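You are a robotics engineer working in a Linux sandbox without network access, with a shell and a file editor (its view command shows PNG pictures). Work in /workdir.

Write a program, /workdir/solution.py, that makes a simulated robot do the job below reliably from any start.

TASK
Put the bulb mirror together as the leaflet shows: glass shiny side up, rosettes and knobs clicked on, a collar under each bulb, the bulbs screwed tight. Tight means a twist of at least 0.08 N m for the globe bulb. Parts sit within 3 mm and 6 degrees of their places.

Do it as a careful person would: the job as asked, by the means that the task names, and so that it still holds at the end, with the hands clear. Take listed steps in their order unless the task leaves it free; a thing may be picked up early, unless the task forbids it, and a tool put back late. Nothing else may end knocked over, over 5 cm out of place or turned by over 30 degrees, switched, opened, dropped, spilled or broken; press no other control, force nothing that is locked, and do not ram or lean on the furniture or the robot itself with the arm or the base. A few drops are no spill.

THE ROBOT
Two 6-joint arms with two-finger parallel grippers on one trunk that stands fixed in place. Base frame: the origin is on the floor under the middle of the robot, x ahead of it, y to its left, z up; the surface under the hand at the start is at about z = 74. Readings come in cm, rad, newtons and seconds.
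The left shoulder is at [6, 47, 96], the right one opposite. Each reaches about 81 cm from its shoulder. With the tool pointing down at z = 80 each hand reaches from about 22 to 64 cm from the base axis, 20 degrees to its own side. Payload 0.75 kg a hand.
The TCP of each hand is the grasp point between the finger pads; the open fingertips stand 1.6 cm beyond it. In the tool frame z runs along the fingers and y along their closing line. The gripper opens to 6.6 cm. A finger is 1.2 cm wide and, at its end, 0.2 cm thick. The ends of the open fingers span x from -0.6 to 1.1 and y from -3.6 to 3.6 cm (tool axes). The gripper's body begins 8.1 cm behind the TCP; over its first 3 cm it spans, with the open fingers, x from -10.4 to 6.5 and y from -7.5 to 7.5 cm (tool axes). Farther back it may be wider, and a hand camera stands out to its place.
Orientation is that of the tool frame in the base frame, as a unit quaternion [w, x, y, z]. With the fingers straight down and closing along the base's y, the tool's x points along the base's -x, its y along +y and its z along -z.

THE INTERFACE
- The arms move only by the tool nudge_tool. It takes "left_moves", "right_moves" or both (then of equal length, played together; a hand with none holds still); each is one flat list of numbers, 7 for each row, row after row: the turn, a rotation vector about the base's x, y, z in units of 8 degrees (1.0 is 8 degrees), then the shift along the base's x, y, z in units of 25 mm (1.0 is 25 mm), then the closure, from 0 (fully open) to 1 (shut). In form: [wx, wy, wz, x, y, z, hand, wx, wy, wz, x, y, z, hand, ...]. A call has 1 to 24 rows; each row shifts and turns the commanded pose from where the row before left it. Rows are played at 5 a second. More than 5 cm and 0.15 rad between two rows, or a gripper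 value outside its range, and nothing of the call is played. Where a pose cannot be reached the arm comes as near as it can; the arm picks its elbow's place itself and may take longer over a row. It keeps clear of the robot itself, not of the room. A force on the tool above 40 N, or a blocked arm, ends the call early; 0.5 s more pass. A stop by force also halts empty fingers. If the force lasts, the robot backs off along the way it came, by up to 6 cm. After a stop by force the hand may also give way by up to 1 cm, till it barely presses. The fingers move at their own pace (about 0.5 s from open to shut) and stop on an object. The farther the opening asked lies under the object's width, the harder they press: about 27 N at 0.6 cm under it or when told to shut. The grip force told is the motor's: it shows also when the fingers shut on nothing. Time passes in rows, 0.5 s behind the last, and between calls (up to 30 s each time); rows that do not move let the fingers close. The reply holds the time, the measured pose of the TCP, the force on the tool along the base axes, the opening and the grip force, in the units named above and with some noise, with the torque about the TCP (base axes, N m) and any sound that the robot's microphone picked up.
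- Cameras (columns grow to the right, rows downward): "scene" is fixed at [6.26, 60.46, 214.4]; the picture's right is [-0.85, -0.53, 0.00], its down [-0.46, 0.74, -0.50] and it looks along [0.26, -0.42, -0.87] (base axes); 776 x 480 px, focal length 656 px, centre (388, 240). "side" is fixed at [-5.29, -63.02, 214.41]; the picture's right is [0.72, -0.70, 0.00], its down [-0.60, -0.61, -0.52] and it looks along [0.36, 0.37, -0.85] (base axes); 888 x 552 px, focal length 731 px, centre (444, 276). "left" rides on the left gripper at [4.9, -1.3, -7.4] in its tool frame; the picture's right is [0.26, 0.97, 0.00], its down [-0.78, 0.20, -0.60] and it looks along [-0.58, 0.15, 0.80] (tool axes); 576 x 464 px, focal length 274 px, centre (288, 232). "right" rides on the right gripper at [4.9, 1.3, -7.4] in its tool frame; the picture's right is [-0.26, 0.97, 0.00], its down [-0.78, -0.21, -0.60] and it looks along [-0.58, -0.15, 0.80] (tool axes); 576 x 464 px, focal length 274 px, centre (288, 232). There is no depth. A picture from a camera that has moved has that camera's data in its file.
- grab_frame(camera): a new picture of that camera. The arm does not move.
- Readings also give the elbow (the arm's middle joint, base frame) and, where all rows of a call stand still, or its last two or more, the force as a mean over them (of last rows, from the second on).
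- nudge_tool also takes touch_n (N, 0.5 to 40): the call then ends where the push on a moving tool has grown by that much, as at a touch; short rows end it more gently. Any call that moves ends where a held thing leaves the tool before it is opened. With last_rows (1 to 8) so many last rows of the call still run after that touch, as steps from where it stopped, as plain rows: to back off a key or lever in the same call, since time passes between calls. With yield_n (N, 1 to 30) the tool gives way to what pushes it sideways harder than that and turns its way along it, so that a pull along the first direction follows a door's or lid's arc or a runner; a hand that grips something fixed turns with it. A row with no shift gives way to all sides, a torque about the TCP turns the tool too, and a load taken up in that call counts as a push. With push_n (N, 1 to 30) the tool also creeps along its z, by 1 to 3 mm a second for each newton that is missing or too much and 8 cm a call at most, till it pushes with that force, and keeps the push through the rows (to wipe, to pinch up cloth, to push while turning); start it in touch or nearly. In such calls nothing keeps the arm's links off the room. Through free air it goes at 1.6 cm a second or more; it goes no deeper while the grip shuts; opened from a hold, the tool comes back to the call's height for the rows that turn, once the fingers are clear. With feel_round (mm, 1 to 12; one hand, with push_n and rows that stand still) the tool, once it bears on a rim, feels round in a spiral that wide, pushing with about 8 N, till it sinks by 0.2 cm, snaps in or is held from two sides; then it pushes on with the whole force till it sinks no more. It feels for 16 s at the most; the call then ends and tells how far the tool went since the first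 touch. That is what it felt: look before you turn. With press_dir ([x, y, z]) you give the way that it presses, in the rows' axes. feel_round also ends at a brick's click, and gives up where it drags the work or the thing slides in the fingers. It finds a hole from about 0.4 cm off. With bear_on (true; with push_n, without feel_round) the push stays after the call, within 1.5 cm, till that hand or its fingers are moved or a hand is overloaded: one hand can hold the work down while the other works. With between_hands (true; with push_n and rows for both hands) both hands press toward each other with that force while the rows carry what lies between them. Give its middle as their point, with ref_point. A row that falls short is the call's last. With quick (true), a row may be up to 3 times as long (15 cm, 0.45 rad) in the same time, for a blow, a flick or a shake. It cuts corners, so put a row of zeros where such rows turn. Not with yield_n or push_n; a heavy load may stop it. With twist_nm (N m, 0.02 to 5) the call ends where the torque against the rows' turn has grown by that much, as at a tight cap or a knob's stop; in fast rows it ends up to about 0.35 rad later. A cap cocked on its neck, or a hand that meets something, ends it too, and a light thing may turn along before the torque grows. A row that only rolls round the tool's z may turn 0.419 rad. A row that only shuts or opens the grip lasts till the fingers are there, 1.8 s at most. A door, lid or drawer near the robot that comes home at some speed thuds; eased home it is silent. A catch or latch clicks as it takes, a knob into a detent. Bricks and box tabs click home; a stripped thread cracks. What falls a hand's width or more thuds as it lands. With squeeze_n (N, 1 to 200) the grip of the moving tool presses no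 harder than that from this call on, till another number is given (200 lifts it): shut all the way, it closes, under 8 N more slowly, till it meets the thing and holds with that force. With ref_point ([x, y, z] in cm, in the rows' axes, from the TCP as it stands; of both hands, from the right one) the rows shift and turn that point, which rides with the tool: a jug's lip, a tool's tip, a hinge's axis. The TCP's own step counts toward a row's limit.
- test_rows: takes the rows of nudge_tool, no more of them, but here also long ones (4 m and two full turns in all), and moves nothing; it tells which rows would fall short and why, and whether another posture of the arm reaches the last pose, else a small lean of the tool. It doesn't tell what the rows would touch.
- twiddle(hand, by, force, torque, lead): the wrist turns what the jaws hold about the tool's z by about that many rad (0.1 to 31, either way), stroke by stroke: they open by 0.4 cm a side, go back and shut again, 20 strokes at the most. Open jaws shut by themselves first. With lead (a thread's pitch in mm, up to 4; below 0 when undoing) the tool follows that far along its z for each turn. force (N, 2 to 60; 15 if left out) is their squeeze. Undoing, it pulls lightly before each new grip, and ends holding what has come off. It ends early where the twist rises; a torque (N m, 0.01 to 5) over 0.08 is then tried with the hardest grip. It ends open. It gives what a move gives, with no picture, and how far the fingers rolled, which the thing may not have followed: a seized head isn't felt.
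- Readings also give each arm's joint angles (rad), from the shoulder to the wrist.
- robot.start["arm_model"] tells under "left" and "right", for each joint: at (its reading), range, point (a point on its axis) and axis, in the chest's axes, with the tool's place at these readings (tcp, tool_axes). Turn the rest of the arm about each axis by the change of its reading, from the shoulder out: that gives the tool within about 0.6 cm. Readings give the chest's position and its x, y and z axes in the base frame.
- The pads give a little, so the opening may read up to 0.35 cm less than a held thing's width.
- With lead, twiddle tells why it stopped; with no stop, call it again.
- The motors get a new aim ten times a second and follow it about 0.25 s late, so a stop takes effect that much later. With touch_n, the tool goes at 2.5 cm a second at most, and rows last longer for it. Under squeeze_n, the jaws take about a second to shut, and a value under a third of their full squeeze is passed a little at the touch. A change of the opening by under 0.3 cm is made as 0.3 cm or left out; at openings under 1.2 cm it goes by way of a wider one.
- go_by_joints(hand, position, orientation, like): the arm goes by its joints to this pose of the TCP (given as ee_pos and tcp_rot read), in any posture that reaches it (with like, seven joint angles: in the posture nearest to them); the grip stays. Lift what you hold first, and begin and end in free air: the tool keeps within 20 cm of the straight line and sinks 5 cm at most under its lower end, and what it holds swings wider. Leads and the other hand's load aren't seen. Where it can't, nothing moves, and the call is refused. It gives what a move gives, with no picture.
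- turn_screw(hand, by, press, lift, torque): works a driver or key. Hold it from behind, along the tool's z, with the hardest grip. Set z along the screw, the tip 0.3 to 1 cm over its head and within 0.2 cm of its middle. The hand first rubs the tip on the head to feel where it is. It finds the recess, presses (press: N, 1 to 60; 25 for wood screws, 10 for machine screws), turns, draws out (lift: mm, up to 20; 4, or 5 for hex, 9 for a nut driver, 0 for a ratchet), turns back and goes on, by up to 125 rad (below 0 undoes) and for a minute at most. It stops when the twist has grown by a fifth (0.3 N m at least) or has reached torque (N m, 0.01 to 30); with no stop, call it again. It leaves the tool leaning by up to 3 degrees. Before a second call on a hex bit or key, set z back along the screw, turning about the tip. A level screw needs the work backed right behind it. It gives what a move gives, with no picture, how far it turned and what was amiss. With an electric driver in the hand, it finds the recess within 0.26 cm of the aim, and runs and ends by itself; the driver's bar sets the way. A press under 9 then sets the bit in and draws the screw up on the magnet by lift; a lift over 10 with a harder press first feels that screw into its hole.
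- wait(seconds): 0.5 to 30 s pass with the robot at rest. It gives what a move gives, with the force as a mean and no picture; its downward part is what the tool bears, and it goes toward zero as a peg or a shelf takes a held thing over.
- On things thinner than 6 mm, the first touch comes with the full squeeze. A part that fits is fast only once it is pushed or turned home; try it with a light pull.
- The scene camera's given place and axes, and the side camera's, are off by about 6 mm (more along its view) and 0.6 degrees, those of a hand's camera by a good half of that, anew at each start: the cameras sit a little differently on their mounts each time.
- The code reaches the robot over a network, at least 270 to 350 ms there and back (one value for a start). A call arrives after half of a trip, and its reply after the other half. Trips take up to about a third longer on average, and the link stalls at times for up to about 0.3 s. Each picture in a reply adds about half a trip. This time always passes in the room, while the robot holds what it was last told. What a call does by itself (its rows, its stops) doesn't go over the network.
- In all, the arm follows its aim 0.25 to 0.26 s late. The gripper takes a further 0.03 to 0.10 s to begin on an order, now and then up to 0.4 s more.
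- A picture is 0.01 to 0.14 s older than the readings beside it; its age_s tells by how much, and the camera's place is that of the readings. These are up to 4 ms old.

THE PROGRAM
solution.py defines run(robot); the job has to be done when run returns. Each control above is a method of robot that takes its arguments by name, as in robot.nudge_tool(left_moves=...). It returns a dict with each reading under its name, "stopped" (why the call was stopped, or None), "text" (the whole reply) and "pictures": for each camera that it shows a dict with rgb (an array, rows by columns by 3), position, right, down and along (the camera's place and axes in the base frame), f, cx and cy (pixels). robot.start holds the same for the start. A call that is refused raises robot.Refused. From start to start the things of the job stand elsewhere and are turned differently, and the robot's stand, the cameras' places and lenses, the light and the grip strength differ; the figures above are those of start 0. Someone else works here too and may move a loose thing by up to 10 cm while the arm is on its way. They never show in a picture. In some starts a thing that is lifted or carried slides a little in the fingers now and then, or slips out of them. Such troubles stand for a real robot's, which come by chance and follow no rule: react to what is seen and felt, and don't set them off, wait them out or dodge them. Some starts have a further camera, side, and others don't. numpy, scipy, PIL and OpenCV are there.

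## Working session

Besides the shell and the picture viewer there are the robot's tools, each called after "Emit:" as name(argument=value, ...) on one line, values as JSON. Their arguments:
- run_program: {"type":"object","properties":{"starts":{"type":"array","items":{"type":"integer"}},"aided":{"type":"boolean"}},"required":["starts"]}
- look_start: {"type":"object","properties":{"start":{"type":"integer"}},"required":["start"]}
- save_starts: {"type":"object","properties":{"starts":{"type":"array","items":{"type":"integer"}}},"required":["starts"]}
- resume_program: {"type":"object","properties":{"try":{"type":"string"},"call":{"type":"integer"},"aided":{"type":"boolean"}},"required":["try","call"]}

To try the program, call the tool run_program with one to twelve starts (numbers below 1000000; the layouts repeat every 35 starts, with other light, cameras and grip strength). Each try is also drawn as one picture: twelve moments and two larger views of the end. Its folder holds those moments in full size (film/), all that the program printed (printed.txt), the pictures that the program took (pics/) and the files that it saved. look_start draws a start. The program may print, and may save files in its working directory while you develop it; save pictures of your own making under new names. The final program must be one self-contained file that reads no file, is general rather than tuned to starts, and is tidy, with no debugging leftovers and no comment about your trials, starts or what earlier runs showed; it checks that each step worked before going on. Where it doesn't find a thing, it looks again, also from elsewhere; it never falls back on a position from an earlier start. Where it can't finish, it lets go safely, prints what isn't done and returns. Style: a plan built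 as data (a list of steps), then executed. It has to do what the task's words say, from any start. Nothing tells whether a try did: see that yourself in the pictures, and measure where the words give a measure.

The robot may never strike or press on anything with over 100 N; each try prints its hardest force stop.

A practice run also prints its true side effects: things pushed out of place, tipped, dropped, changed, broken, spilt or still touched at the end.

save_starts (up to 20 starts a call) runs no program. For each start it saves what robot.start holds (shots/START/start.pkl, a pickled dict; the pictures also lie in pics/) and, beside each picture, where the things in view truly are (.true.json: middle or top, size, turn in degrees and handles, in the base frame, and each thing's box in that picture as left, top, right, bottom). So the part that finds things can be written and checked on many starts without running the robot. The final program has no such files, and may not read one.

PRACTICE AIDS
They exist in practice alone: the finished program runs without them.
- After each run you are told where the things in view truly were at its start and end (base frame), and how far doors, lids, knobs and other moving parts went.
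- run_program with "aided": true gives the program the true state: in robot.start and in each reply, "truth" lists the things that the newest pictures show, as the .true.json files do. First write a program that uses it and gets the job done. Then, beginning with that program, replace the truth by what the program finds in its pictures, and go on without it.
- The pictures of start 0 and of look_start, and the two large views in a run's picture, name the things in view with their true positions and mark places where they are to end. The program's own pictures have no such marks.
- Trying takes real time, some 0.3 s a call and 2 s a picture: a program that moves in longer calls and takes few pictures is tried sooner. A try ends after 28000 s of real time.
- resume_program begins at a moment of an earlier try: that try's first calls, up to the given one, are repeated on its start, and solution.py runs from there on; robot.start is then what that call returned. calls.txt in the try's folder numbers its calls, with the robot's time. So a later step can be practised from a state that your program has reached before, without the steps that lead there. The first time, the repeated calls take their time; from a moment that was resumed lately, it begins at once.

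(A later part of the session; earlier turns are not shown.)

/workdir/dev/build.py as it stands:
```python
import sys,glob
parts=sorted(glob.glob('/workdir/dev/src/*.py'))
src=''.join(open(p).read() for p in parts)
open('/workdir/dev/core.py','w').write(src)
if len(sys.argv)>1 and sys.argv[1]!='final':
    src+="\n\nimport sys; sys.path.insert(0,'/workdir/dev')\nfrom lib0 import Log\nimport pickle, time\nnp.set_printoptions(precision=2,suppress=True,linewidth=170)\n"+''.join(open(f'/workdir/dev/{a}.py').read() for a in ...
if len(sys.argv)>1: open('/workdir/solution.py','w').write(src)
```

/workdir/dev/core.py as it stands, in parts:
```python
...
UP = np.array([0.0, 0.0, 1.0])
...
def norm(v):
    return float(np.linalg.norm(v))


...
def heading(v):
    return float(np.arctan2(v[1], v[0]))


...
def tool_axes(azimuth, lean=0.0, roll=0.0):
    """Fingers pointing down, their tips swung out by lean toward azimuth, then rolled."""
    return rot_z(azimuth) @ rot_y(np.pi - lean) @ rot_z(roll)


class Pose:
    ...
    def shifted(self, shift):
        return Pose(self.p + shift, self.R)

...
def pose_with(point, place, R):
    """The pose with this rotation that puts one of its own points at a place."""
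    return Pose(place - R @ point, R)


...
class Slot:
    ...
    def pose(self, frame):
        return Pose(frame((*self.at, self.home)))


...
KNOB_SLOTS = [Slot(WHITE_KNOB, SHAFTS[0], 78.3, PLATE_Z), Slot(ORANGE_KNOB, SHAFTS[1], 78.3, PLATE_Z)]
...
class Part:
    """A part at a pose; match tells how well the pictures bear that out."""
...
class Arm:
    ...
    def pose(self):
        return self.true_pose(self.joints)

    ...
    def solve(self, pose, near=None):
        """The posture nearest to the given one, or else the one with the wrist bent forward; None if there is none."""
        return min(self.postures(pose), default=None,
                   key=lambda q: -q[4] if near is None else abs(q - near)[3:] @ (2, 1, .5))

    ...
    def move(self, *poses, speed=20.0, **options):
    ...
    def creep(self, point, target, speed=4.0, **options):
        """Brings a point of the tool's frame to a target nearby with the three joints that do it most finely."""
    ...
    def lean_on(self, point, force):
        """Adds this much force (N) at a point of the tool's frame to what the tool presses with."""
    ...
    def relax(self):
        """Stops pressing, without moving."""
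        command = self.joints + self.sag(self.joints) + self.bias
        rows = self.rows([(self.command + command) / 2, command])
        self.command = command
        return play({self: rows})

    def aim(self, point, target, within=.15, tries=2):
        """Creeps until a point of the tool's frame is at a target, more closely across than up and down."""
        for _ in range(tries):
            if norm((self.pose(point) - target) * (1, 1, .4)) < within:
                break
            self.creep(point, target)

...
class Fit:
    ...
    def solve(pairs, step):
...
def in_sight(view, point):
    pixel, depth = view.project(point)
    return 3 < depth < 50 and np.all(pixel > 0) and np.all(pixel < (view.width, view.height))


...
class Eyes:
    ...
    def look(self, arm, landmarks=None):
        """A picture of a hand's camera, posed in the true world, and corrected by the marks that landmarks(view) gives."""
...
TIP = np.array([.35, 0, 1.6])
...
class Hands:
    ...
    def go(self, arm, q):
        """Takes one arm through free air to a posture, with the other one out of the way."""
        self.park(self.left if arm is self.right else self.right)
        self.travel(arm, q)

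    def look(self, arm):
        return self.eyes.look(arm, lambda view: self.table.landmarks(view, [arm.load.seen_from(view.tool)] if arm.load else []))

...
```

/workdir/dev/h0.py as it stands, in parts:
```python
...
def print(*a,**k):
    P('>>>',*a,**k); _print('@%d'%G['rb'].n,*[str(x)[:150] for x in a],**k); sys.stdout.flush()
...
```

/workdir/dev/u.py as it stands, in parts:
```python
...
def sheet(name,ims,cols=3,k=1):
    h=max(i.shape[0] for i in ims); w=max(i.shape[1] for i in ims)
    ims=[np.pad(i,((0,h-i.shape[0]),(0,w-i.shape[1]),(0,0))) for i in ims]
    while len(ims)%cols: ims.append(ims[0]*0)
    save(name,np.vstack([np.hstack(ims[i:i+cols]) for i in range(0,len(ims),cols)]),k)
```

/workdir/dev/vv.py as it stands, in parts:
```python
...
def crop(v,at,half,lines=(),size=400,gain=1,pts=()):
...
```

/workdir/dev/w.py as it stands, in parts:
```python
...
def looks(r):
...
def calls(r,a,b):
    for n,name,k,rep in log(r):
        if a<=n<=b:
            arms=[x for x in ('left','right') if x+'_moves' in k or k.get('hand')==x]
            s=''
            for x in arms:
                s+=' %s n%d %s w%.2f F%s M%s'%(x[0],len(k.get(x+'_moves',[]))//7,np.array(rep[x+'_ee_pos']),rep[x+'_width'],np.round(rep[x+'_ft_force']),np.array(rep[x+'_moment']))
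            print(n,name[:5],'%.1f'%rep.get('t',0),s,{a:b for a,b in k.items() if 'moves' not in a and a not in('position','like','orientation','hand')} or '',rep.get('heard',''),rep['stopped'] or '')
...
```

View /workdir/v/a.png

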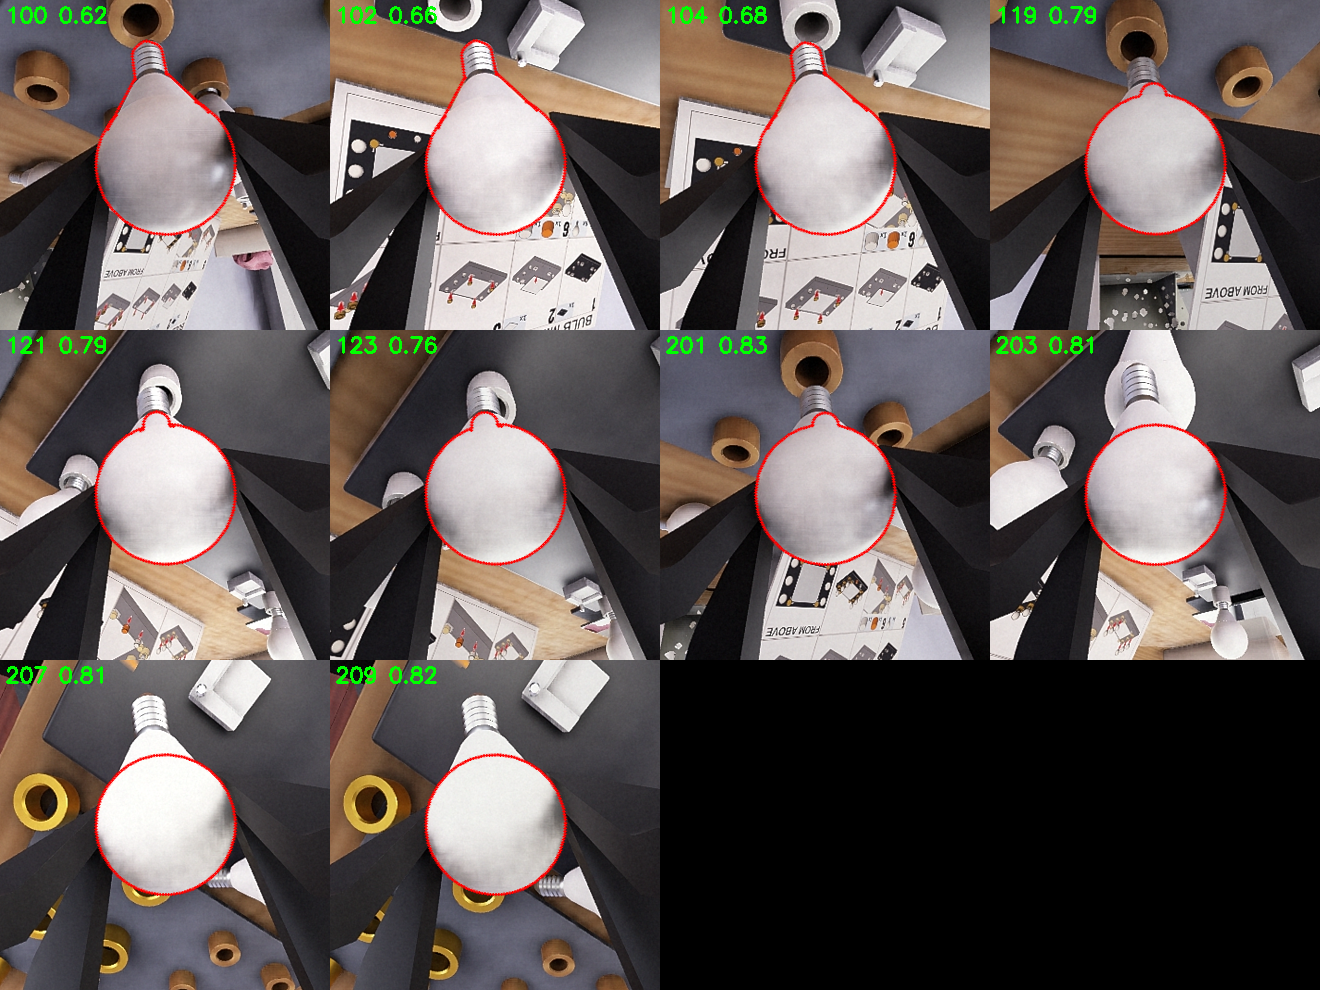

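```bash
cd /workdir; for s in 38 43; do echo == $s; sed -n '8,$p' runs/027_start$s/detail.txt | grep -v "regs" | cut -c1-200 | sed 's/  */ /g'; done
```

```text
== 38
#16 call 65 t 118 set in the bulb at (11.0, 14.8)
 closer bulb [ 55.3 -16.2 80.3] m0.74 -> [ 55.2 -16.2 80.3] m1.00
 closer bulb [ 62.2 -16.3 80.3] m0.58 -> [ 62.1 -16.6 80.3] m1.00
 closer bulb [ 71.1 -12.7 76.4] t120 a91 m0.53 -> None
 hop right [ 55.2 -16.2 80.3] m1.00 lean 24 tw 0 open 5.7 -> [41.9 -6.2 78.4] cost 3.3 @71
 m0.73 again [ 0.3 -0. 1.1] 0 truth[-2 -2 2] t0
 load 0.81 [0.46 0.04 0.27] lean 3 y 2 reg truth[3 1 1] t2
 load 0.86 [0.46 0.03 0.27] lean 11 y 2 reg truth[ 2 2 -1] t20
 load 0.83 [0.45 0.03 0.28] lean 11 y 3 reg truth[2 2 0] t13
 in c[4. 3.6 8.5] F[ 1. -0.7 3.1] : it sank and bears again, or i c[3.4 2.2 2.5] L[4.2 3. 2. ] F 8.9 
 hop left [41.9 -6.2 83.8] m1.00 lean 24 tw 0 open 5.7 -> goal cost 0.2 @92
 m0.18>>> set in the bulb at (11.0, 14.8): the bulb is no longer where it was
 closer bulb [ 62.2 -16.3 80.3] m0.66 -> [ 62.1 -16.4 80.3] m1.00
 closer bulb [ 71. -12.7 76.5] t120 a90 m0.53 -> None
 closer bulb [ 71.1 -12.7 76.4] t86 a143 m0.66 -> None
 closer bulb [ 62.2 -16.3 80.3] m0.66 -> [ 62.1 -16.4 80.3] m1.00
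 closer bulb [ 71.2 -12.7 76.4] t72 a160 m0.75 -> None
 closer bulb [ 62.3 -16.3 80.3] m0.68 -> [ 62.1 -16.4 80.3] m1.00
 search bulb ['[ 67.7 -34.1 76.5] t70 a48 m0.88', '[ 43.1 -35. 76.4] t71 a-165 m0.87', '[ 50.5 -22.3 77.1] t71 a-140 m0.83', '[51.9 3.4 79.5] t71 a-135 m0.81', '[ 62.1 -16.4 80.3] m1.00']
#16 call 168 t 372 set in the bulb at (11.0, 14.8)
 hop left [51.9 3.4 79.5] t71 a-135 m0.81 lean 40 tw 20 open 5.7 -> goal cost 3.0 @168
 m0.78 again [-0.1 -0.1 1.3] 1 truth[ 0 -1 2] t71
 load 0.73 [-0.04 -0.01 -0.05] lean 40 y 18 truth[ 0 -1 0] t71
 load 0.56 [-0.18 0.02 -0.05] lean 43 y 19 truth[ 2 -2 1] t2
 load 0.49 [-0.36 0.01 -0.08] lean 43 y 18 truth[ 3 -2 2] t2
 in c[ 1.1 -0.7 14.6] c[-0.1 0.4 1.9] F 2.6 
#18 call 189 t 418 set in the bulb at (11.0, -14.8)
 hop right [ 62.1 -16.4 80.3] m1.00 lean 32 tw 0 open 5.7 -> goal cost 0.2 @189
 m0.69 again [1. 0.4 1.3] 0 truth[-3 -2 2] t0
 load 0.71 [0.33 0.05 0.01] lean 32 y 1 reg truth[-3 -2 1] t2
 load 0.65 [0.25 0.03 0.17] lean 33 y 1 reg truth[-1 0 0] t1
 load 0.63 [0.29 0.04 0.1 ] lean 31 y -0 reg truth[-1 0 0] t1
 in c[-2. 0.5 12.4] c[ 0. 0.5 13.5] c[1.2 0.8 5.2] c[3. 3. 0.7] F 2.1 
#20 call 211 t 460 set in the bulb at (2.5, 14.8)
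 hop right [ 50.5 -22.3 77.1] t71 a-140 m0.83 lean 48 tw 0 open 5.7 -> [41.9 -6.2 78.4] cost 5.2 @211
 m0.84 again [ 0.4 -0.3 0.8] 2 truth[-2 -1 2] t71
 load 0.64 [0.16 0.05 0.22] lean 49 y 1 reg truth[-1 0 1] t73
 load 0.64 [0.07 0.03 0.42] lean 43 y 1 reg truth[-2 2 0] t2
 load 0.70 [0.07 0.03 0.41] lean 44 y 0 reg truth[-2 3 0] t7
 in c[-0.3 1. 12.5] c[-1.8 -0.8 0.3] F 1.5 
 hop left [41.8 -6.3 83.8] m1.00 lean 24 tw 0 open 5.7 -> goal cost 0.3 @230
 m0.92 again [-0.2 0.1 0.9] 0 truth[-2 2 1] t0
 load 0.77 [ 0.34 -0. 0.22] lean 24 y -0 reg truth[-1 0 0] t2
 load 0.68 [ 0.33 -0.01 0.26] lean 24 y -1 reg truth[ 2 0 -1] t0
 load 0.62 [ 0.36 -0.01 0.2 ] lean 24 y -0 reg truth[ 1 -1 0] t0
 in c[-0.4 0.5 13.2] c[ 0.3 -1.2 2.2] L[ 0.5 -1.6 1. ] F 3.9 
#22 call 249 t 546 set in the bulb at (2.5, -14.8)
 hop right [ 43.1 -35. 76.4] t71 a-165 m0.87 lean 56 tw 0 open 5.7 -> goal cost 3.0 @249
>>> !! thud 
 m0.00>>> set in the bulb at (2.5, -14.8): the bulb is no longer where it was
 search bulb ['[ 49.4 -39. 76.6] t72 a56 m0.91', '[ 70.5 -13.1 76.9] t73 a159 m0.91', '[ 67.7 -34.2 76.5] t70 a48 m0.90']
#22 call 282 t 629 set in the bulb at (2.5, -14.8)
 hop right [ 49.4 -39. 76.6] t72 a56 m0.91 lean 56 tw 0 open 5.7 -> goal cost 1.1 @282
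 m0.73 again [ 0.2 -1.3 -1.2] 1 truth[-4 -1 3] t71
 load 0.75 [0.25 0.04 0.24] lean 50 y 2 truth[-2 0 -1] t69
 load 0.58 [0.32 0.04 0.2 ] lean 55 y -1 reg truth[-1 0 -1] t7
 load 0.67 [0.33 0.05 0.17] lean 55 y -1 reg truth[-1 0 0] t1
 in c[-0.2 -2. 11.1] c[ 1. 0.4 14. ] c[0.9 0.3 5.8] c[4.1 1.3 4.5] L[4. 1.8 0.2] F 5.8 
#24 call 302 t 671 set in the bulb at (-6.0, 14.8)
 hop right [ 67.7 -34.2 76.5] t70 a48 m0.90 lean 72 tw 20 open 5.2 -> [ 36. -29. 75.3] cost 10.9 @302
 hop right [ 67.7 -34.2 76.5] t70 a48 m0.90 lean 72 tw 25 open 6.6 -> [ 36. -29. 75.3] cost 10.2 @302
 m0.68 again [0.1 0.5 1.2] 1 truth[-4 -1 4] t71
 load 0.68 [0.5 0.06 1.16] lean 70 y 28 truth[-3 -2 1] t71
 load 0.71 [0.46 0.05 1.26] lean 66 y 27 truth[-2 -1 -1] t74
 closer bulb [ 41.3 -28.9 77.2] t71 a-0 m0.00 -> [ 41. -28.8 77.3] t71 a-1 m1.00
 hop right [ 41. -28.8 77.3] t71 a-1 m1.00 lean 40 tw 0 open 5.7 -> [41.3 -5.9 78.4] cost 3.9 @321
 m0.86 again [0.5 0.4 0.7] 2 truth[-2 0 3] t71
 load 0.71 [0.16 0.04 0.24] lean 41 y 2 truth[-2 0 0] t69
 load 0.61 [0.15 0.04 0.26] lean 42 y 1 reg truth[-1 1 0] t1
 load 0.61 [0.15 0.04 0.26] lean 41 y 2 reg truth[-1 1 0] t0
 in c[-0.5 -0. 13.3] c[0.2 0.5 1.2] F 1.2 
 hop left [41.2 -5.9 83.8] m1.00 lean 24 tw 0 open 5.7 -> goal cost 0.3 @338
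 m0.87 again [-0.4 0.6 0.7] 0 truth[-2 1 1] t0
 load 0.71 [ 0.02 -0. 0.08] lean 24 y 0 truth[-5 5 -1] t2
 load 0.69 [ 0.05 -0.01 0.06] lean 24 y -0 reg truth[1 1 0] t1
 load 0.84 [ 0.08 -0.01 0.02] lean -3 y 1 reg truth[ 3 -5 2] t1
 in c[-1.4 2.1 12.2] c[ 0.6 -0.3 14.9] c[ 1.7 -1.1 0.9] F 0.6 
#26 call 358 t 792 set in the bulb at (-6.0, -14.8)
 hop right [ 70.5 -13.1 76.9] t73 a159 m0.91 lean 40 tw -20 open 5.2 -> goal cost 12.4 @358
 hop right [ 70.5 -13.1 76.9] t73 a159 m0.91 lean -48 tw 15 open 6.6 -> [ 42. -25.6 75.3] cost 11.5 @358
 m0.93 again [ 4.4 3.7 -3.2] 1 truth[-4 -1 4] t71
>>> set in the bulb at (-6.0, -14.8): the right arm cannot reach [ 71. -13. 78.]
 search bulb ['[ 70.9 -12.9 76.6] t71 a160 m0.85']
#26 call 390 t 878 set in the bulb at (-6.0, -14.8)
 hop right [ 70.9 -12.9 76.6] t71 a160 m0.85 lean -32 tw 20 open 5.2 -> [ 40. -33. 75.3] cost 16.0 @390
 hop right [ 70.9 -12.9 76.6] t71 a160 m0.85 lean -40 tw 15 open 6.6 -> [ 36.6 -27. 75.3] cost 13.8 @390
 m0.82 again [ 2. 2.1 -1.3] 1 truth[-3 0 3] t71
>>> set in the bulb at (-6.0, -14.8): the right arm cannot reach [ 71. -13. 77.]
 search bulb ['[ 70.9 -12.9 76.6] t71 a160 m0.90']
#26 call 421 t 966 set in the bulb at (-6.0, -14.8)
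 hop right [ 70.9 -12.9 76.6] t71 a160 m0.90 lean -48 tw 10 open 5.2 -> [ 36. -29. 75.3] cost 19.5 @421
 hop right [ 70.9 -12.9 76.6] t71 a160 m0.90 lean -40 tw 15 open 6.6 -> [ 36.6 -27. 75.3] cost 13.9 @421
 m0.89 again [ 2.2 2. -1.3] 1 truth[-3 -1 3] t71
 load 0.92 [0.42 0.05 1.38] lean -40 y 18 truth[-1 -1 1] t72
 load 0.91 [0.42 0.05 1.4 ] lean -38 y 13 truth[-3 -2 1] t71
 closer bulb [ 40.9 -29.5 77.2] t72 a-30 m0.00 -> [ 40.7 -29.4 77.3] t70 a-39 m1.00
 hop right [ 40.7 -29.4 77.3] t70 a-39 m1.00 lean 40 tw 0 open 5.7 -> goal cost 0.7 @441
 m0.88 again [1.1 0.1 1.4] 1 truth[-3 0 4] t71
 load 0.77 [0.17 0.05 0.31] lean 40 y 0 truth[-3 0 1] t70
 load 0.66 [0.13 0.04 0.46] lean 35 y 2 reg truth[-1 1 0] t5
 load 0.61 [0.15 0.04 0.42] lean 36 y 1 reg truth[-1 0 1] t2
 in c[-0.2 1.5 6.1] c[-1.1 5.6 1.5] F 4.7 
#28 call 458 t 1060 click on the white knob at (-12.0, 4.5)
 hop left [39.8 40.5 75.7] m0.94 lean 0 tw 0 open 4.0 -> goal cost 0.0 @458
 m0.99 again [ 0.6 -0.6 -0.3] 0 
 load 0.75 [0.35 0.03 1.2 ] lean 6 y 3 
 load 0.70 [0.36 0.04 1.2 ] lean 5 y 4 reg 
 load 0.71 [0.38 0.04 1.16] lean 5 y 4 reg 
 in c[ 0. 1.2 13.3] c[ 0.8 -0.2 2.9] c[ 1.5 -0.4 -0.1] L[ 1.7 -0.5 -0.5] L[ 2.1 -0.4 -2.3] L[ 2.2 -0.4 -2.8] L[ 2.2 -0.3 -2.8] L[ 2.3 -0.2 -2.8] F 25.7 
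>>> set_in white knob True 
#29 call 483 t 1102 click on the orange knob at (-12.0, -4.5)
 hop left [36.1 47.1 75. ] t28 a179 m0.97 lean -30 tw 0 open 4.0 -> goal cost 1.8 @483
 m0.94 again [ 1.4 -0.8 -0.4] 1 
 load 0.87 [0.56 0.03 1.07] lean -31 y -1 
 load 0.90 [0.55 0.02 1.04] lean -33 y -2 
 load 0.91 [0.56 0.02 1.02] lean -32 y -2 
 in c[ 1.3 -3.2 14.6] c[ 0.2 -1.2 14.6] c[ 2. -1.8 9.2] F[0.3 0.1 1.1] it sank and bears again, or is L[0.3 0.1 1.3] L[0.3 0.2 1.3] L[0.4 0.3 1.3] L[0.4 0.3 1.4] L[0.4 0.4 1.5] F 16.5 
>>> set_in orange knob True 
#30 call 509 t 1151 check the mirror
 at globe m0.51 [-0. 0.2 -0.7] ++++
 at globe m0.67 [ 0.4 0.4 -0.5] ++++
 at globe m0.79 [ 0. 0. -0.6] ++++
 at globe m0.83 [-0. 0.4 -0. ] ++++
 at globe m0.05 [ 3.1 -3.5 1.5] ++++
 at globe m0.78 [-0.3 -0.1 -0.1] ++++
 at white knob m0.97 [0.9 0.2 0.2] ++++
 at orange knob m0.82 [1.1 0.2 0.5] ++++
>>> check the mirror: not in place: bulb
 search bulb ['[43. 31.8 77.2] t93 a92 m0.81']
#24 call 554 t 1259 set in the bulb at (-6.0, 14.8)
 hop left [43. 31.8 77.2] t93 a92 m0.81 lean 64 tw 0 open 5.7 -> goal cost 1.7 @554
 m0.34>>> set in the bulb at (-6.0, 14.8): the bulb is no longer where it was
 search bulb ['[42.5 31.1 78.1] t94 a93 m0.85']
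#24 call 594 t 1363 set in the bulb at (-6.0, 14.8)
 hop left [42.5 31.1 78.1] t94 a93 m0.85 lean 56 tw 0 open 5.7 -> goal cost 1.3 @594
 m0.28>>> set in the bulb at (-6.0, 14.8): the bulb is no longer where it was
 search bulb ['[43. 31.8 77.2] t94 a91 m0.82']
#24 call 634 t 1468 set in the bulb at (-6.0, 14.8)
 hop left [43. 31.8 77.2] t94 a91 m0.82 lean 64 tw 0 open 5.7 -> goal cost 1.7 @634
 m0.35>>> set in the bulb at (-6.0, 14.8): the bulb is no longer where it was
#end call 637
>>> left [24, 30] cpu 207
== 43
#16 call 65 t 119 set in the bulb at (11.0, 14.8)
 hop right [ 47.3 -25.1 80.3] m0.80 lean 24 tw 0 open 5.7 -> [40.8 0.6 78.4] cost 3.4 @65
 m0.81 again [-0.4 -0.4 0.7] 0 truth[-1 0 1] t0
 load 0.66 [0.25 0.01 0.04] lean 24 y -1 truth[-2 -1 1] t3
 load 0.75 [0.24 0. 0.08] lean 10 y -2 reg truth[1 4 1] t1
 load 0.81 [0.24 0. 0.08] lean 11 y 2 reg truth[1 3 0] t15
 in c[-3. 3.5 12.9] c[ 3.2 -2.1 13.4] c[0.8 1.6 9.3] F[ -4.1 6.7 -23.6] : it sank and bears again, or i F 2.6 
>>> set_in bulb False 
 load 0.67 [-0.22 0. -0.07] lean -12 y 1 reg truth[11 16 -7] t61
>>> set in the bulb at (11.0, 14.8): the right arm cannot reach [41. 0. 86.]
 closer bulb [45.5 -6.2 76.5] t71 a113 m0.65 -> [45.4 -6. 76.6] t76 a104 m1.00
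 search bulb ['[ 69.6 -12.9 76.7] t72 a-164 m0.89', '[63.6 -3.3 76.4] t75 a47 m0.88', '[ 65.8 -23.8 76.6] t69 a-110 m0.88', '[ 48.1 -18.6 80.3] m0.86', '[37.2 -5.1 76.5] t69 a-3 m0.80', '[45.4 -6.
#16 call 119 t 253 set in the bulb at (11.0, 14.8)
 hop left [45.4 -6. 76.6] t76 a104 m1.00 lean 48 tw 10 open 5.7 -> goal cost 3.3 @119
 m0.84 again [ 1.4 0.6 -0.6] 2 truth[-2 1 1] t83
 load 0.70 [ 0.29 -0.03 0.24] lean 50 y 11 reg truth[-1 0 -1] t84
 load 0.67 [ 0.28 -0.03 0.27] lean 55 y 12 truth[ 1 -1 -1] t6
 load 0.69 [ 0.27 -0.02 0.27] lean 55 y 12 reg truth[ 0 -1 0] t1
 in c[ 0.7 -0.6 2.8] c[ 0.2 -0.9 -0.9] F 2.7 
#18 call 139 t 297 set in the bulb at (11.0, -14.8)
 hop right [ 48.1 -18.6 80.3] m0.86 lean 48 tw 0 open 5.7 -> goal cost 1.0 @139
 m0.97 again [0. 0.8 1. ] 0 truth[-1 1 1] t0
 load 0.61 [0.21 0.01 0.02] lean 45 y 1 truth[0 0 0] t2
 load 0.58 [0.15 0.02 0.09] lean 47 y 0 reg truth[1 1 2] t3
 load 0.56 [0.13 0.01 0.12] lean 45 y 1 reg truth[0 1 1] t1
 in c[ 2.8 -1.8 14.5] c[-2.2 -0.2 10.8] c[1.2 0.3 7.2] c[3.1 2. 1.3] F 1.6 
#20 call 160 t 343 set in the bulb at (2.5, 14.8)
 hop right [ 65.8 -23.8 76.6] t69 a-110 m0.88 lean -48 tw 0 open 5.7 -> [40.8 0.6 78.4] cost 7.3 @160
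 m0.92 again [ 1.4 -0.7 -0.2] 3 truth[0 0 3] t71
 load 0.92 [-0.13 0.01 0.15] lean -51 y -2 truth[-1 0 2] t72
 load 0.95 [-0.11 0.01 0.15] lean -54 y -6 reg truth[-2 -1 1] t4
 load 0.99 [-0.12 0.01 0.15] lean -57 y -5 reg truth[-3 -1 1] t8
 in c[ 3.3 0.7 10.9] F[ 9.7 4.5 -10.4] : it sank and bears again, or i F 0.6 
>>> set_in bulb False 
 load 0.92 [-0.19 0.01 0.1 ] lean -57 y -6 reg truth[-6 0 0] t20
 load 0.90 [-0.18 0.01 0.1 ] lean -57 y -5 reg truth[-6 0 -1] t20
 in c[ 0.5 -0.5 14.6] c[ 1.4 -0.5 4.4] c[ 0.9 -0.8 -1.1] F 2.1 
 hop left [40.8 0.6 83.8] m1.00 lean 24 tw 0 open 5.7 -> goal cost 0.2 @188
 m0.24>>> set in the bulb at (2.5, 14.8): the bulb is no longer where it was
 closer bulb [37.2 -5. 76.3] t71 a-1 m0.73 -> [37.1 -5.1 76.5] t70 a-2 m1.00
 search bulb ['[ 69.7 -12.9 76.7] t72 a-164 m0.92', '[63.8 -3.2 76.3] t75 a46 m0.82', '[37.1 -5.1 76.5] t70 a-2 m1.00']
#20 call 257 t 571 set in the bulb at (2.5, 14.8)
 hop right [ 69.7 -12.9 76.7] t72 a-164 m0.92 lean 32 tw 10 open 5.2 -> [49.3 0.5 78.4] cost 9.6 @257
 hop right [ 69.7 -12.9 76.7] t72 a-164 m0.92 lean 32 tw 10 open 5.2 -> [49.3 0.5 78.4] cost 9.6 @257
 m0.78 again [ 2.1 -0.7 -1.2] 1 truth[-1 -3 3] t71
 load 0.71 [0.19 0.02 0.99] lean 32 y 11 truth[-1 -2 2] t72
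 load 0.69 [0.16 0.01 1.04] lean 33 y 11 reg truth[-1 -1 0] t1
 load 0.72 [0.16 0.01 1.04] lean 32 y 11 reg truth[-1 0 0] t0
 in c[-0.5 0.5 16.1] c[-0.4 -0.6 0.3] F 1.3 
 hop left [49.3 0.6 83.8] m1.00 lean 24 tw 0 open 5.7 -> goal cost 0.2 @276
 m0.91 again [-0.2 0.2 0.2] 0 truth[-1 0 0] t0
 load 0.76 [ 0.22 -0.02 0.18] lean 8 y 2 truth[ 2 -4 1] t2
 load 0.60 [ 0.22 -0.02 0.19] lean 10 y -1 truth[ 4 -1 -1] t16
 load 0.71 [ 0.22 -0.02 0.19] lean 10 y -2 truth[4 0 0] t14
 in c[-1.9 -0.9 0.8] F 0.7 
#22 call 295 t 660 set in the bulb at (2.5, -14.8)
 hop right [63.8 -3.2 76.3] t75 a46 m0.82 lean 108 tw 0 open 2.6 -> [ 44.5 -18.7 75.3] cost 20.0 @295
 hop right [37.1 -5.1 76.5] t70 a-2 m1.00 lean 16 tw -55 open 6.6 -> [ 40.5 -14.8 75.3] cost 9.3 @295
 m0.80 again [0.5 0.1 1.1] 1 truth[0 0 3] t71
 load 0.70 [0.47 0.02 1.67] lean 17 y -47 truth[0 0 1] t60
 load 0.70 [0.49 0.03 1.63] lean 17 y -47 truth[0 0 2] t71
 closer bulb [ 45.7 -14.5 77.2] t71 a-0 m0.00 -> [ 45.7 -14.5 77.2] t71 a2 m1.00
 hop right [ 45.7 -14.5 77.2] t71 a2 m1.00 lean 48 tw 10 open 5.7 -> goal cost 1.9 @316
 m0.83 again [ 0.1 0.2 -0.2] 2 truth[0 0 2] t71
 load 0.76 [0.2 0.01 0.02] lean 44 y 11 truth[ 0 0 -1] t70
 load 0.66 [ 0.23 0.01 -0.04] lean 44 y 10 truth[0 1 1] t5
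 load 0.67 [ 0.25 0.02 -0.07] lean 44 y 10 truth[0 1 1] t5
 in c[-0.7 0.2 13.8] c[0.5 2.5 5.6] c[1.3 3.2 0.8] F 4.4 
#24 call 334 t 747 set in the bulb at (-6.0, 14.8)
 hop right [63.8 -3.2 76.3] t75 a46 m0.82 lean 108 tw 0 open 2.6 -> [ 44.5 -18.7 75.3] cost 24.5 @334
 hop right [63.8 -3.2 76.3] t75 a46 m0.82 lean 108 tw 0 open 2.6 -> [ 44.5 -18.7 75.3] cost 24.5 @334
 m0.75 again [-0.7 -0.2 0.8] 1 truth[-1 0 3] t71
 load 0.49 [-3.51 0.02 2.65] lean 105 y 1 truth[0 0 1] t70
 load 0.42 [-3.58 0.04 2.67] lean 105 y 1 truth[-1 1 0] t70
 closer bulb [ 44.8 -13.5 77.3] t71 a90 m0.00 -> [ 44.6 -13.6 77.4] t68 a91 m1.00
 hop right [ 44.6 -13.6 77.4] t68 a91 m1.00 lean 72 tw -20 open 5.7 -> [40.9 0.6 78.4] cost 9.0 @352
 m0.79 again [ 1.2 0.6 -2.7] 1 truth[-1 0 0] t71
 load 0.69 [0.48 0.01 0.26] lean 64 y -19 truth[ 0 1 -2] t70
 load 0.57 [ 0.37 -0. 0.47] lean 72 y -19 truth[ 3 -1 1] t12
 load 0.70 [ 0.34 -0.04 0.48] lean 88 y -21 truth[-1 0 2] t5
 in c[-1.9 3.1 7.7] >>> !! [' row 3 (row 3: joint 2 at its end (1 is at the shoulder); short by 0.0 c']
 F[-1.4 -0.7 1.7] F 4.5 
 hop left [40.9 0.6 83.8] m1.00 lean 24 tw 0 open 5.7 -> goal cost 0.3 @369
 m0.28>>> set in the bulb at (-6.0, 14.8): the bulb is no longer where it was
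 closer bulb [37.2 -5.5 76.4] t70 a-28 m0.75 -> [37.2 -5.6 76.6] t68 a-28 m1.00
 search bulb ['[48.3 4.2 79.5] t72 a72 m0.81', '[37.2 -5.6 76.6] t68 a-28 m1.00']
#24 call 411 t 948 set in the bulb at (-6.0, 14.8)
 hop left [48.3 4.2 79.5] t72 a72 m0.81 lean 32 tw -20 open 5.7 -> goal cost 2.8 @411
 m0.67 again [ 0.2 -0.2 0.6] 1 truth[-1 0 1] t71
 load 0.72 [ 0.16 -0.02 0.15] lean 23 y -24 truth[-2 1 -1] t71
 load 0.67 [ 0.1 -0.01 0.25] lean 31 y -21 reg truth[ 0 -1 0] t8
 load 0.67 [ 0.1 -0.01 0.25] lean 32 y -21 reg truth[0 0 0] t0
 in c[-0.3 0.5 0.3] F 0.5 
#26 call 428 t 986 set in the bulb at (-6.0, -14.8)
 hop right [37.2 -5.6 76.6] t68 a-28 m1.00 lean 24 tw 20 open 5.2 -> goal cost 6.5 @428
 m0.79 again [ 1.6 0.9 -0.1] 4 truth[ 0 -1 3] t71
>>> set in the bulb at (-6.0, -14.8): stopped in row 8 (right hand): the held thing left the tool; the commanded pose is now the measured one
 search bulb ['[35.8 -5.5 76.5] t69 a-24 m0.85']
#26 call 466 t 1075 set in the bulb at (-6.0, -14.8)
 hop right [35.8 -5.5 76.5] t69 a-24 m0.85 lean 16 tw 20 open 5.2 -> goal cost 7.5 @466
 m0.82 again [1. 1.2 0.3] 3 truth[0 0 3] t71
 load 0.80 [0.37 0.01 0.97] lean 16 y 21 truth[-1 -1 1] t71
 load 0.82 [0.36 0.02 0.99] lean 17 y 21 reg truth[-1 -1 1] t2
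 load 0.87 [0.35 0.01 0.99] lean 16 y 21 reg truth[-1 -1 1] t1
 in c[-0.9 0.4 13.1] c[ 0.1 -0.6 1.2] F -0.1 
#28 call 486 t 1118 click on the white knob at (-12.0, 4.5)
 hop left [30.3 44.7 75.7] m0.92 lean -10 tw 0 open 4.0 -> goal cost 0.1 @486
 m0.99 again [ 0.2 0. -1.1] 0 
 load 0.76 [0.21 0.01 0.97] lean -8 y -0 
 load 0.65 [0.2 0.01 1.01] lean -8 y -0 reg 
 load 0.68 [0.19 0. 1.03] lean -8 y -0 reg 
 in c[-0.6 0.4 13.7] c[1.5 0.4 2.8] c[ 1.3 0.6 -1.4] L[ 1.5 0.5 -1.4] L[ 1.5 0.5 -1.5] L[ 1.5 0.5 -1.6] L[ 1. 0.6 -2.4] F 20.2 snap
#29 call 509 t 1156 click on the orange knob at (-12.0, -4.5)
 hop left [30.2 51.3 75.7] m0.96 lean -5 tw 0 open 4.0 -> goal cost 0.1 @509
 m0.92 again [ 0.2 -0.4 -1.1] 0 
 load 0.91 [0.25 0. 1.03] lean -3 y 1 
 load 0.76 [0.23 0.01 1.05] lean 1 y 4 reg 
 load 0.79 [0.24 0.01 1.04] lean 1 y 4 reg 
 in c[ 0.3 0.2 14.2] c[0.9 0.2 1.2] L[0.9 0.2 0.5] L[ 1.1 0.2 -0.6] L[ 1.2 0.2 -0.9] L[ 1.5 0.4 -2. ] L[ 1.1 0.1 -2.7] F 19.2 snap
#30 call 531 t 1193 check the mirror
 at globe m0.50 [ 0.1 -0.2 -0.5] ++++
 at globe m0.54 [ 0.3 -0.4 -0.5] ++++
 at globe m0.09 [-4. 2.6 -0.5] ++++
 at globe m0.80 [-0.2 -0.2 -0.3] ++++
 at globe m0.74 [-0.3 -0.2 -0.4] ++++
 at globe m0.64 [-0.5 -0.4 -0. ] ++++
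 at white knob m1.00 [ 0.9 -0.2 -0.9] ++++
 at orange knob m0.89 [ 0.8 -0. -0.5] ++++
>>> check the mirror: not in place: bulb
 closer bulb [49.7 30. 81.5] t69 a-18 m0.74 -> [49.6 30.2 81.7] t89 a-35 m1.00
 closer bulb [68.1 32. 75.7] t55 a116 m0.51 -> None
 search bulb ['[49.6 30.2 81.7] t89 a-35 m1.00']
#20 call 578 t 1312 set in the bulb at (2.5, 14.8)
 hop left [49.6 30.2 81.7] t89 a-35 m1.00 lean 64 tw 0 open 5.7 -> goal cost 2.1 @578
 m0.48 again [ 0.3 -2.1 -1.3] 2 truth[0 3 7] t65
 load 0.42 [ 0.12 -0. -0.03] lean 57 y 5 truth[-1 3 4] t63
 load 0.53 [ 0.19 -0.04 -0.05] lean 30 y 14 truth[0 3 1] t18
 load 0.65 [ 0.13 -0.01 -0.03] lean 38 y 18 truth[1 1 0] t14
 in c[0.9 0.9 4.8] c[ 0.1 1.4 -1. ] F 5.9 
#30 call 595 t 1350 check the mirror
 at globe m0.50 [-0.1 -0. -0.4] ++++
 at globe m0.59 [ 0.3 -0.1 -0.5] ++++
 at globe m0.80 [-0.1 -0.1 -0.4] ++++
 at globe m0.69 [-0.4 -0.2 -0.5] ++++
 at globe m0.65 [-0.4 -0.4 -0.3] ++++
 at white knob m0.99 [ 0.8 -0.2 -0.9] ++++
 at orange knob m0.91 [ 0.7 -0.2 -0.5] ++++
 at globe m0.71 [-0.1 -0.1 -0.2] ++++
#end call 604
>>> left [] cpu 177
```

```bash
cd /workdir; for s in 64 46; do echo == $s; sed -n '/#28/,/#30/p' runs/027_start$s/detail.txt | grep -v "regs" | cut -c1-260 | sed 's/  */ /g'; done; cd dev; python3 -c "
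from w import *
calls('27_38',470,483); calls('27_38',496,508)"; grep -n -i "knob" ../runs/027_start38/*.txt | grep -v detail | head
```

```text
== 64
#28 call 299 t 627 click on the white knob at (-12.0, 4.5)
 hop left [43. 33.3 75.7] m0.92 lean 10 tw 0 open 4.0 -> goal cost 0.6 @299
 m1.00 again [ 0.6 0.2 -0.7] 0 
 load 0.75 [0.22 0.03 1.01] lean 16 y 1 
 load 0.75 [0.26 0.02 0.96] lean 16 y 2 reg 
 load 0.74 [0.26 0.04 0.97] lean 16 y 4 
 in c[ 0.3 -0.2 3.3] c[ 0.8 -0.2 0.6] L[ 0.9 -0.1 0.2] L[ 0.9 -0.3 0. ] L[ 0.9 -0.3 -0.1] L[ 0.9 -0.3 -0.2] L[ 1. -0.3 -0.3] F 27.6 
>>> set_in white knob True 
#29 call 323 t 666 click on the orange knob at (-12.0, -4.5)
 hop left [42.3 48.7 75.7] m1.00 lean 0 tw 0 open 4.0 -> goal cost 0.0 @323
 m0.97 again [-0.1 0.4 -0.8] 0 
 load 0.83 [0.21 0.03 1. ] lean 1 y 1 
 load 0.85 [0.22 0.04 0.99] lean 6 y 3 reg 
 load 0.76 [0.23 0.04 0.95] lean 6 y 3 reg 
 in c[ 0.4 -0. 2.9] c[0.7 0.3 0.8] L[ 0.8 -0. 0.1] L[ 0.9 -0.1 -0.1] L[ 0.9 -0. -0.8] L[ 0.8 -0. -1.3] F 21.4 snap
#30 call 345 t 701 check the mirror
== 46
#28 call 300 t 606 click on the white knob at (-12.0, 4.5)
 hop left [40.1 34.8 75.7] m0.96 lean 0 tw 0 open 4.0 -> goal cost 0.0 @300
 m0.99 again [ 0.1 0.3 -1.1] 0 
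 load 0.73 [0.05 0.04 0.96] lean 5 y 2 
 load 0.71 [0.03 0.06 0.98] lean 5 y 3 reg 
 load 0.72 [0.01 0.07 1.03] lean 5 y 3 reg 
 in c[1.1 0.3 3.3] c[ 1.2 0. -0.2] L[ 1.5 -0.3 -1. ] L[ 1.7 -0.4 -1.3] L[ 1.6 -0.3 -1.3] L[ 1.7 -0.4 -1.5] L[ 1.7 -0.3 -1.5] F 22.8 
>>> set_in white knob True 
#29 call 324 t 646 click on the orange knob at (-12.0, -4.5)
 hop None @324
>>> click on the orange knob at (-12.0, -4.5): no orange knob is within reach
 search orange knob ['[42.3 39.3 75.7] m0.99']
#29 call 345 t 691 click on the orange knob at (-12.0, -4.5)
 hop left [42.3 39.3 75.7] m0.99 lean 10 tw 0 open 4.0 -> goal cost 2.9 @345
 m0.99 again [-0.4 0.1 -1.2] 0 
 load 0.78 [0.35 0.03 1.13] lean 16 y 1 
 load 0.76 [0.39 0.02 1.09] lean 17 y -0 
 load 0.73 [0.45 0.02 0.98] lean 17 y 0 reg 
 in c[ 0.8 -0.3 12.7] c[0.1 0.8 4.6] c[0.4 0.6 1.8] L[0.3 0.6 1.1] L[0.4 0.4 0.1] L[ 0.7 0.3 -1.1] F 15.7 snap
#30 call 366 t 726 check the mirror
470 nudge 1083.7  l n2 [35.74 14.7  81.2 ] w2.72 F[-2.  3.  1.] M[-0.01  0.05  0.04]   
471 grab_ 0.0  {'camera': 'left'}  
472 nudge 1085.7  l n2 [35.75 14.37 80.7 ] w2.72 F[ 2. -0.  1.] M[ 0.01  0.01 -0.03]   
473 nudge 1087.0  l n2 [35.78 14.75 80.48] w2.72 F[ 1. -2.  0.] M[-0.01  0.02  0.02]   
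474 nudge 1089.2  l n7 [35.87 14.59 79.45] w2.72 F[-1.  3.  1.] M[-0.03 -0.06  0.01]   
475 nudge 1090.3  l n1 [35.94 14.56 79.15] w2.72 F[-4.  6.  8.] M[ 0.06  0.11 -0.02]   
476 nudge 1091.5  l n2 [35.97 14.54 79.11] w2.72 F[-3.  5. 11.] M[-0.03  0.02 -0.01]   
477 nudge 1092.8  l n2 [36.01 14.54 78.93] w2.72 F[-2.  4. 12.] M[ 0.07  0.11 -0.04]   
478 nudge 1094.1  l n2 [36.02 14.54 78.88] w2.72 F[-3.  4. 16.] M[-0.07  0.11  0.  ]   
479 nudge 1095.4  l n2 [36.02 14.55 78.88] w2.72 F[-2.  4. 21.] M[-0.03  0.19  0.03]   
480 nudge 1096.6  l n2 [36.03 14.56 78.89] w2.72 F[-2.  2. 26.] M[ 0.02  0.39 -0.04]   
481 nudge 1097.9  l n2 [36.   14.52 78.93] w2.72 F[ 0. -1.  4.] M[0.01 0.11 0.06]   
482 nudge 1099.5  l n3 [36.02 14.5  78.94] w4.01 F[ 0.  0. -0.] M[0.05 0.03 0.01] {'squeeze_n': 200}  
483 nudge 1101.6  l n6 [35.88 14.52 83.91] w4.01 F[-0.  0. -3.] M[ 0.   -0.01  0.  ]   
496 grab_ 0.0  {'camera': 'left'}  
497 nudge 1125.0  l n2 [35.7   6.38 79.63] w2.68 F[-2.  2.  2.] M[0.04 0.06 0.03]   
498 nudge 1126.2  l n2 [35.63  6.24 79.6 ] w2.68 F[ 4. -3. -1.] M[ 0.03 -0.05  0.04]   
499 nudge 1127.3  l n1 [35.55  6.44 79.61] w2.68 F[ 4. -4. -3.] M[ 0.    0.05 -0.04]   
500 nudge 1129.8  l n8 [35.71  6.38 79.07] w2.68 F[-3.  4.  6.] M[ 0.11  0.08 -0.04]   
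501 nudge 1139.3  l n3 [35.46  6.62 78.24] w2.60 F[ 3. -2.  2.] M[ 0.12  0.07 -0.02] {'feel_round': 4, 'push_n': 10, 'press_dir': [0, 0, -1]}  stopped in row 3 (left hand): it sank and bears again, or is held from two sides; the commanded pose is now the measured one
502 nudge 1140.5  l n2 [35.46  6.62 78.26] w2.60 F[-0. -0.  2.] M[0.   0.01 0.04]   
503 nudge 1141.8  l n2 [35.46  6.63 78.26] w2.60 F[ 1. -1.  8.] M[0.08 0.08 0.  ]   
504 nudge 1143.1  l n2 [35.47  6.64 78.26] w2.60 F[ 3. -1. 13.] M[ 0.15  0.14 -0.06]   
505 nudge 1144.3  l n2 [35.47  6.64 78.27] w2.60 F[ 2. -0. 15.] M[ 0.2   0.17 -0.02]   
506 nudge 1145.6  l n2 [35.47  6.65 78.28] w2.60 F[ 1. -2. 16.] M[ 0.08  0.11 -0.06]   
507 nudge 1146.9  l n2 [35.45  6.63 78.24] w2.60 F[ 2. -3.  1.] M[-0.06  0.01  0.01]   
508 nudge 1148.5  l n3 [35.44  6.68 78.27] w4.01 F[ 3. -2. -0.] M[-0.06  0.01  0.05] {'squeeze_n': 200}  
../runs/027_start38/printed.txt:6:@480 set_in white knob True 
../runs/027_start38/printed.txt:7:@506 set_in orange knob True 
```

```bash
cd /workdir/dev; cat > q9.py <<'E'
from w import *
ims=[]
for r,a,b in (('27_38',467,472),('27_38',509,519),('27_64',305,312),('27_64',345,360),('27_46',307,313)):
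  for v in looks(r):
    if a<=v.n<=b:
        for s in KNOB_SLOTS[:1] if v.load else KNOB_SLOTS:
            p=Part(s.kind,s.pose(v.frame))
            if in_sight(v,p.centre) and norm(p.centre-v.pose.p)<24:
                im=crop(v,p.centre,3.5,[],260); cv2.putText(im,'%s %d'%(r[3:],v.n),(5,22),0,.7,(0,255,0),2); ims.append(im)
sheet('a',ims,5)
E
python3 q9.py
```

```text
(no output)
```

View /workdir/v/a.png

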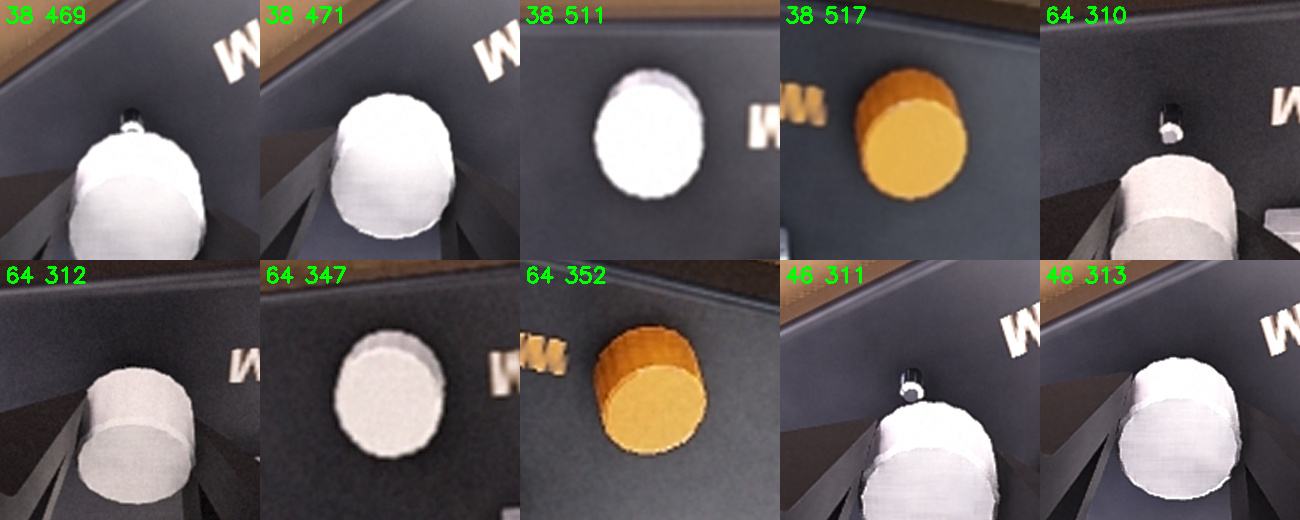

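```bash
cd /workdir/dev; cat > e1.py <<'E'
def experiment(job):
    arm=job.left
    for slot in KNOB_SLOTS:
        top=slot.pose(job.eyes.frame)((0,0,slot.kind.height))
        pose=pose_with(TIP,top,tool_axes(heading(top-arm.shoulder)))
        arm.closure=1
        job.go(arm,arm.solve(pose.shifted(UP*3)))
        job.look(arm); top=slot.pose(job.eyes.frame)((0,0,slot.kind.height))
        arm.aim(TIP,top+UP*.5)
        arm.creep(TIP,top-UP*.2,loaded=True); arm.heard=''
        for i in range(9):
            r=arm.lean_on(TIP,-UP*4); print(np.round((arm.pose(TIP)-top)*10,1),r['left_ft_force'],arm.heard)
            if arm.heard or r['left_ft_force'][2]>32: break
        arm.relax(); arm.move(arm.pose.shifted(UP*4))
E
echo '{"*":{"at":["027_start38",511]}}' > cfg.json; cd ..; python3 dev/build.py h0 e1
```

```text
(no output)
```

Emit:
resume_program(try="027_start38", call=511, aided=true)

```text
start 38: the program ran to its end; ended at 1216 s after 32 calls; force stops 0; side effects: bulb5 on the floor; picture: runs/028_start38/film.png
truly, at the start (base frame, cm): bulb mirror frame middle [47.6, 8.6, 76.8], turned -91.0 degrees; square looking glass middle [56.9, 41.7, 76.8], turned -90.0 degrees; bulb collar middle [45.8, -15.9, 75.9], turned -90.0 degrees; bulb collar middle [45.8, -22.5, 75.9], turned -90.0 degrees; bulb collar middle [45.8, -29.1, 75.9], turned -90.0 degrees; bulb collar middle [35.2, -14.0, 75.9], turned 41.0 degrees; bulb collar middle [38.8, -22.5, 75.9], turned -90.0 degrees; bulb collar middle [33.7, -32.0, 75.6], turned 130.0 degrees; globe bulb middle [61.8, -15.9, 78.6], turned -90.0 degrees; globe bulb middle [72.1, -12.9, 75.7], turned -22.0 degrees; globe bulb middle [66.4, -34.9, 75.7], turned -61.0 degrees; globe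 bulb middle [54.8, -15.9, 78.6], turned -90.0 degrees; globe bulb middle [51.2, -21.0, 76.5], turned 116.0 degrees; globe bulb middle [44.2, -34.4, 75.7], turned 122.0 degrees; corner rosette middle [43.8, 49.7, 75.5], turned -90.0 degrees; corner rosette middle [43.8, 44.4, 75.5], turned -90.0 degrees
truly, at the end (base frame, cm): bulb mirror frame middle [47.2, 9.0, 76.8], turned -93.0 degrees; square looking glass middle [56.9, 41.7, 76.8], turned -90.0 degrees; bulb collar middle [45.8, -15.9, 75.9], turned -90.0 degrees; bulb collar middle [45.8, -22.5, 75.9], turned -90.0 degrees; bulb collar middle [45.8, -29.1, 75.9], turned -90.0 degrees; bulb collar middle [35.2, -14.0, 75.9], turned 41.0 degrees; bulb collar middle [38.8, -22.5, 75.9], turned -90.0 degrees; bulb collar middle [33.5, -31.9, 75.6], turned 130.0 degrees; globe bulb middle [57.5, -6.3, 82.2], turned -102.0 degrees; globe bulb middle [40.5, -5.6, 82.2], turned -61.0 degrees; globe bulb middle [37.2, 43.0, 76.3], turned 118.0 degrees; globe bulb middle [39.2, 9.9, 78.9], turned -171.0 degrees; globe bulb middle [-18.7, -56.5, 1.7], turned 46.0 degrees; globe bulb middle [49.1, -46.7, 75.7], turned 144.0 degrees; corner rosette middle [43.8, 49.7, 75.5], turned -90.0 degrees; corner rosette middle [43.8, 44.4, 75.5], turned -90.0 degrees
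@517 [ 0.3  0.2 -4.1] [-1.0, 1.3, 1.0] 
@518 [-0.9  0.4 -6.6] [0.1, 0.6, 5.6] 
@519 [-0.8  0.5 -6.6] [0.4, 1.1, 7.9] 
@520 [-0.8  0.5 -6.5] [1.1, 1.7, 11.9] 
@521 [-0.7  0.6 -6.4] [-0.3, 1.3, 16.7] 
@522 [-0.7  0.6 -6.4] [-0.4, 1.5, 21.7] 
@523 [-0.6  0.7 -6.3] [-1.1, 2.6, 24.9] 
@524 [-0.6  0.7 -6.2] [-1.7, 1.5, 26.9] 
@525 [-0.6  0.8 -6.2] [1.0, 0.3, 32.5] 
@533 [-0.5  1.7 -6.7] [-0.7, 2.4, 1.0] 
@534 [ -2.    2.5 -11.3] [-1.0, 0.9, 2.0] 
@535 [ -3.2   3.5 -16. ] [1.3, 0.4, 2.3] 
@536 [ -3.8   4.5 -17.3] [0.6, 0.3, 6.6] 
@537 [ -3.7   4.5 -17.2] [0.7, -0.3, 11.9] 
@538 [ -3.6   4.6 -17.2] [0.4, 0.7, 14.5] 
@539 [ -3.7   4.7 -17.1] [0.9, -0.1, 18.4] 
@540 [ -3.6   4.6 -17.1] [1.4, 0.5, 24.2] 
@541 [ -3.5   4.7 -17. ] [-0.4, 0.2, 26.2]
```

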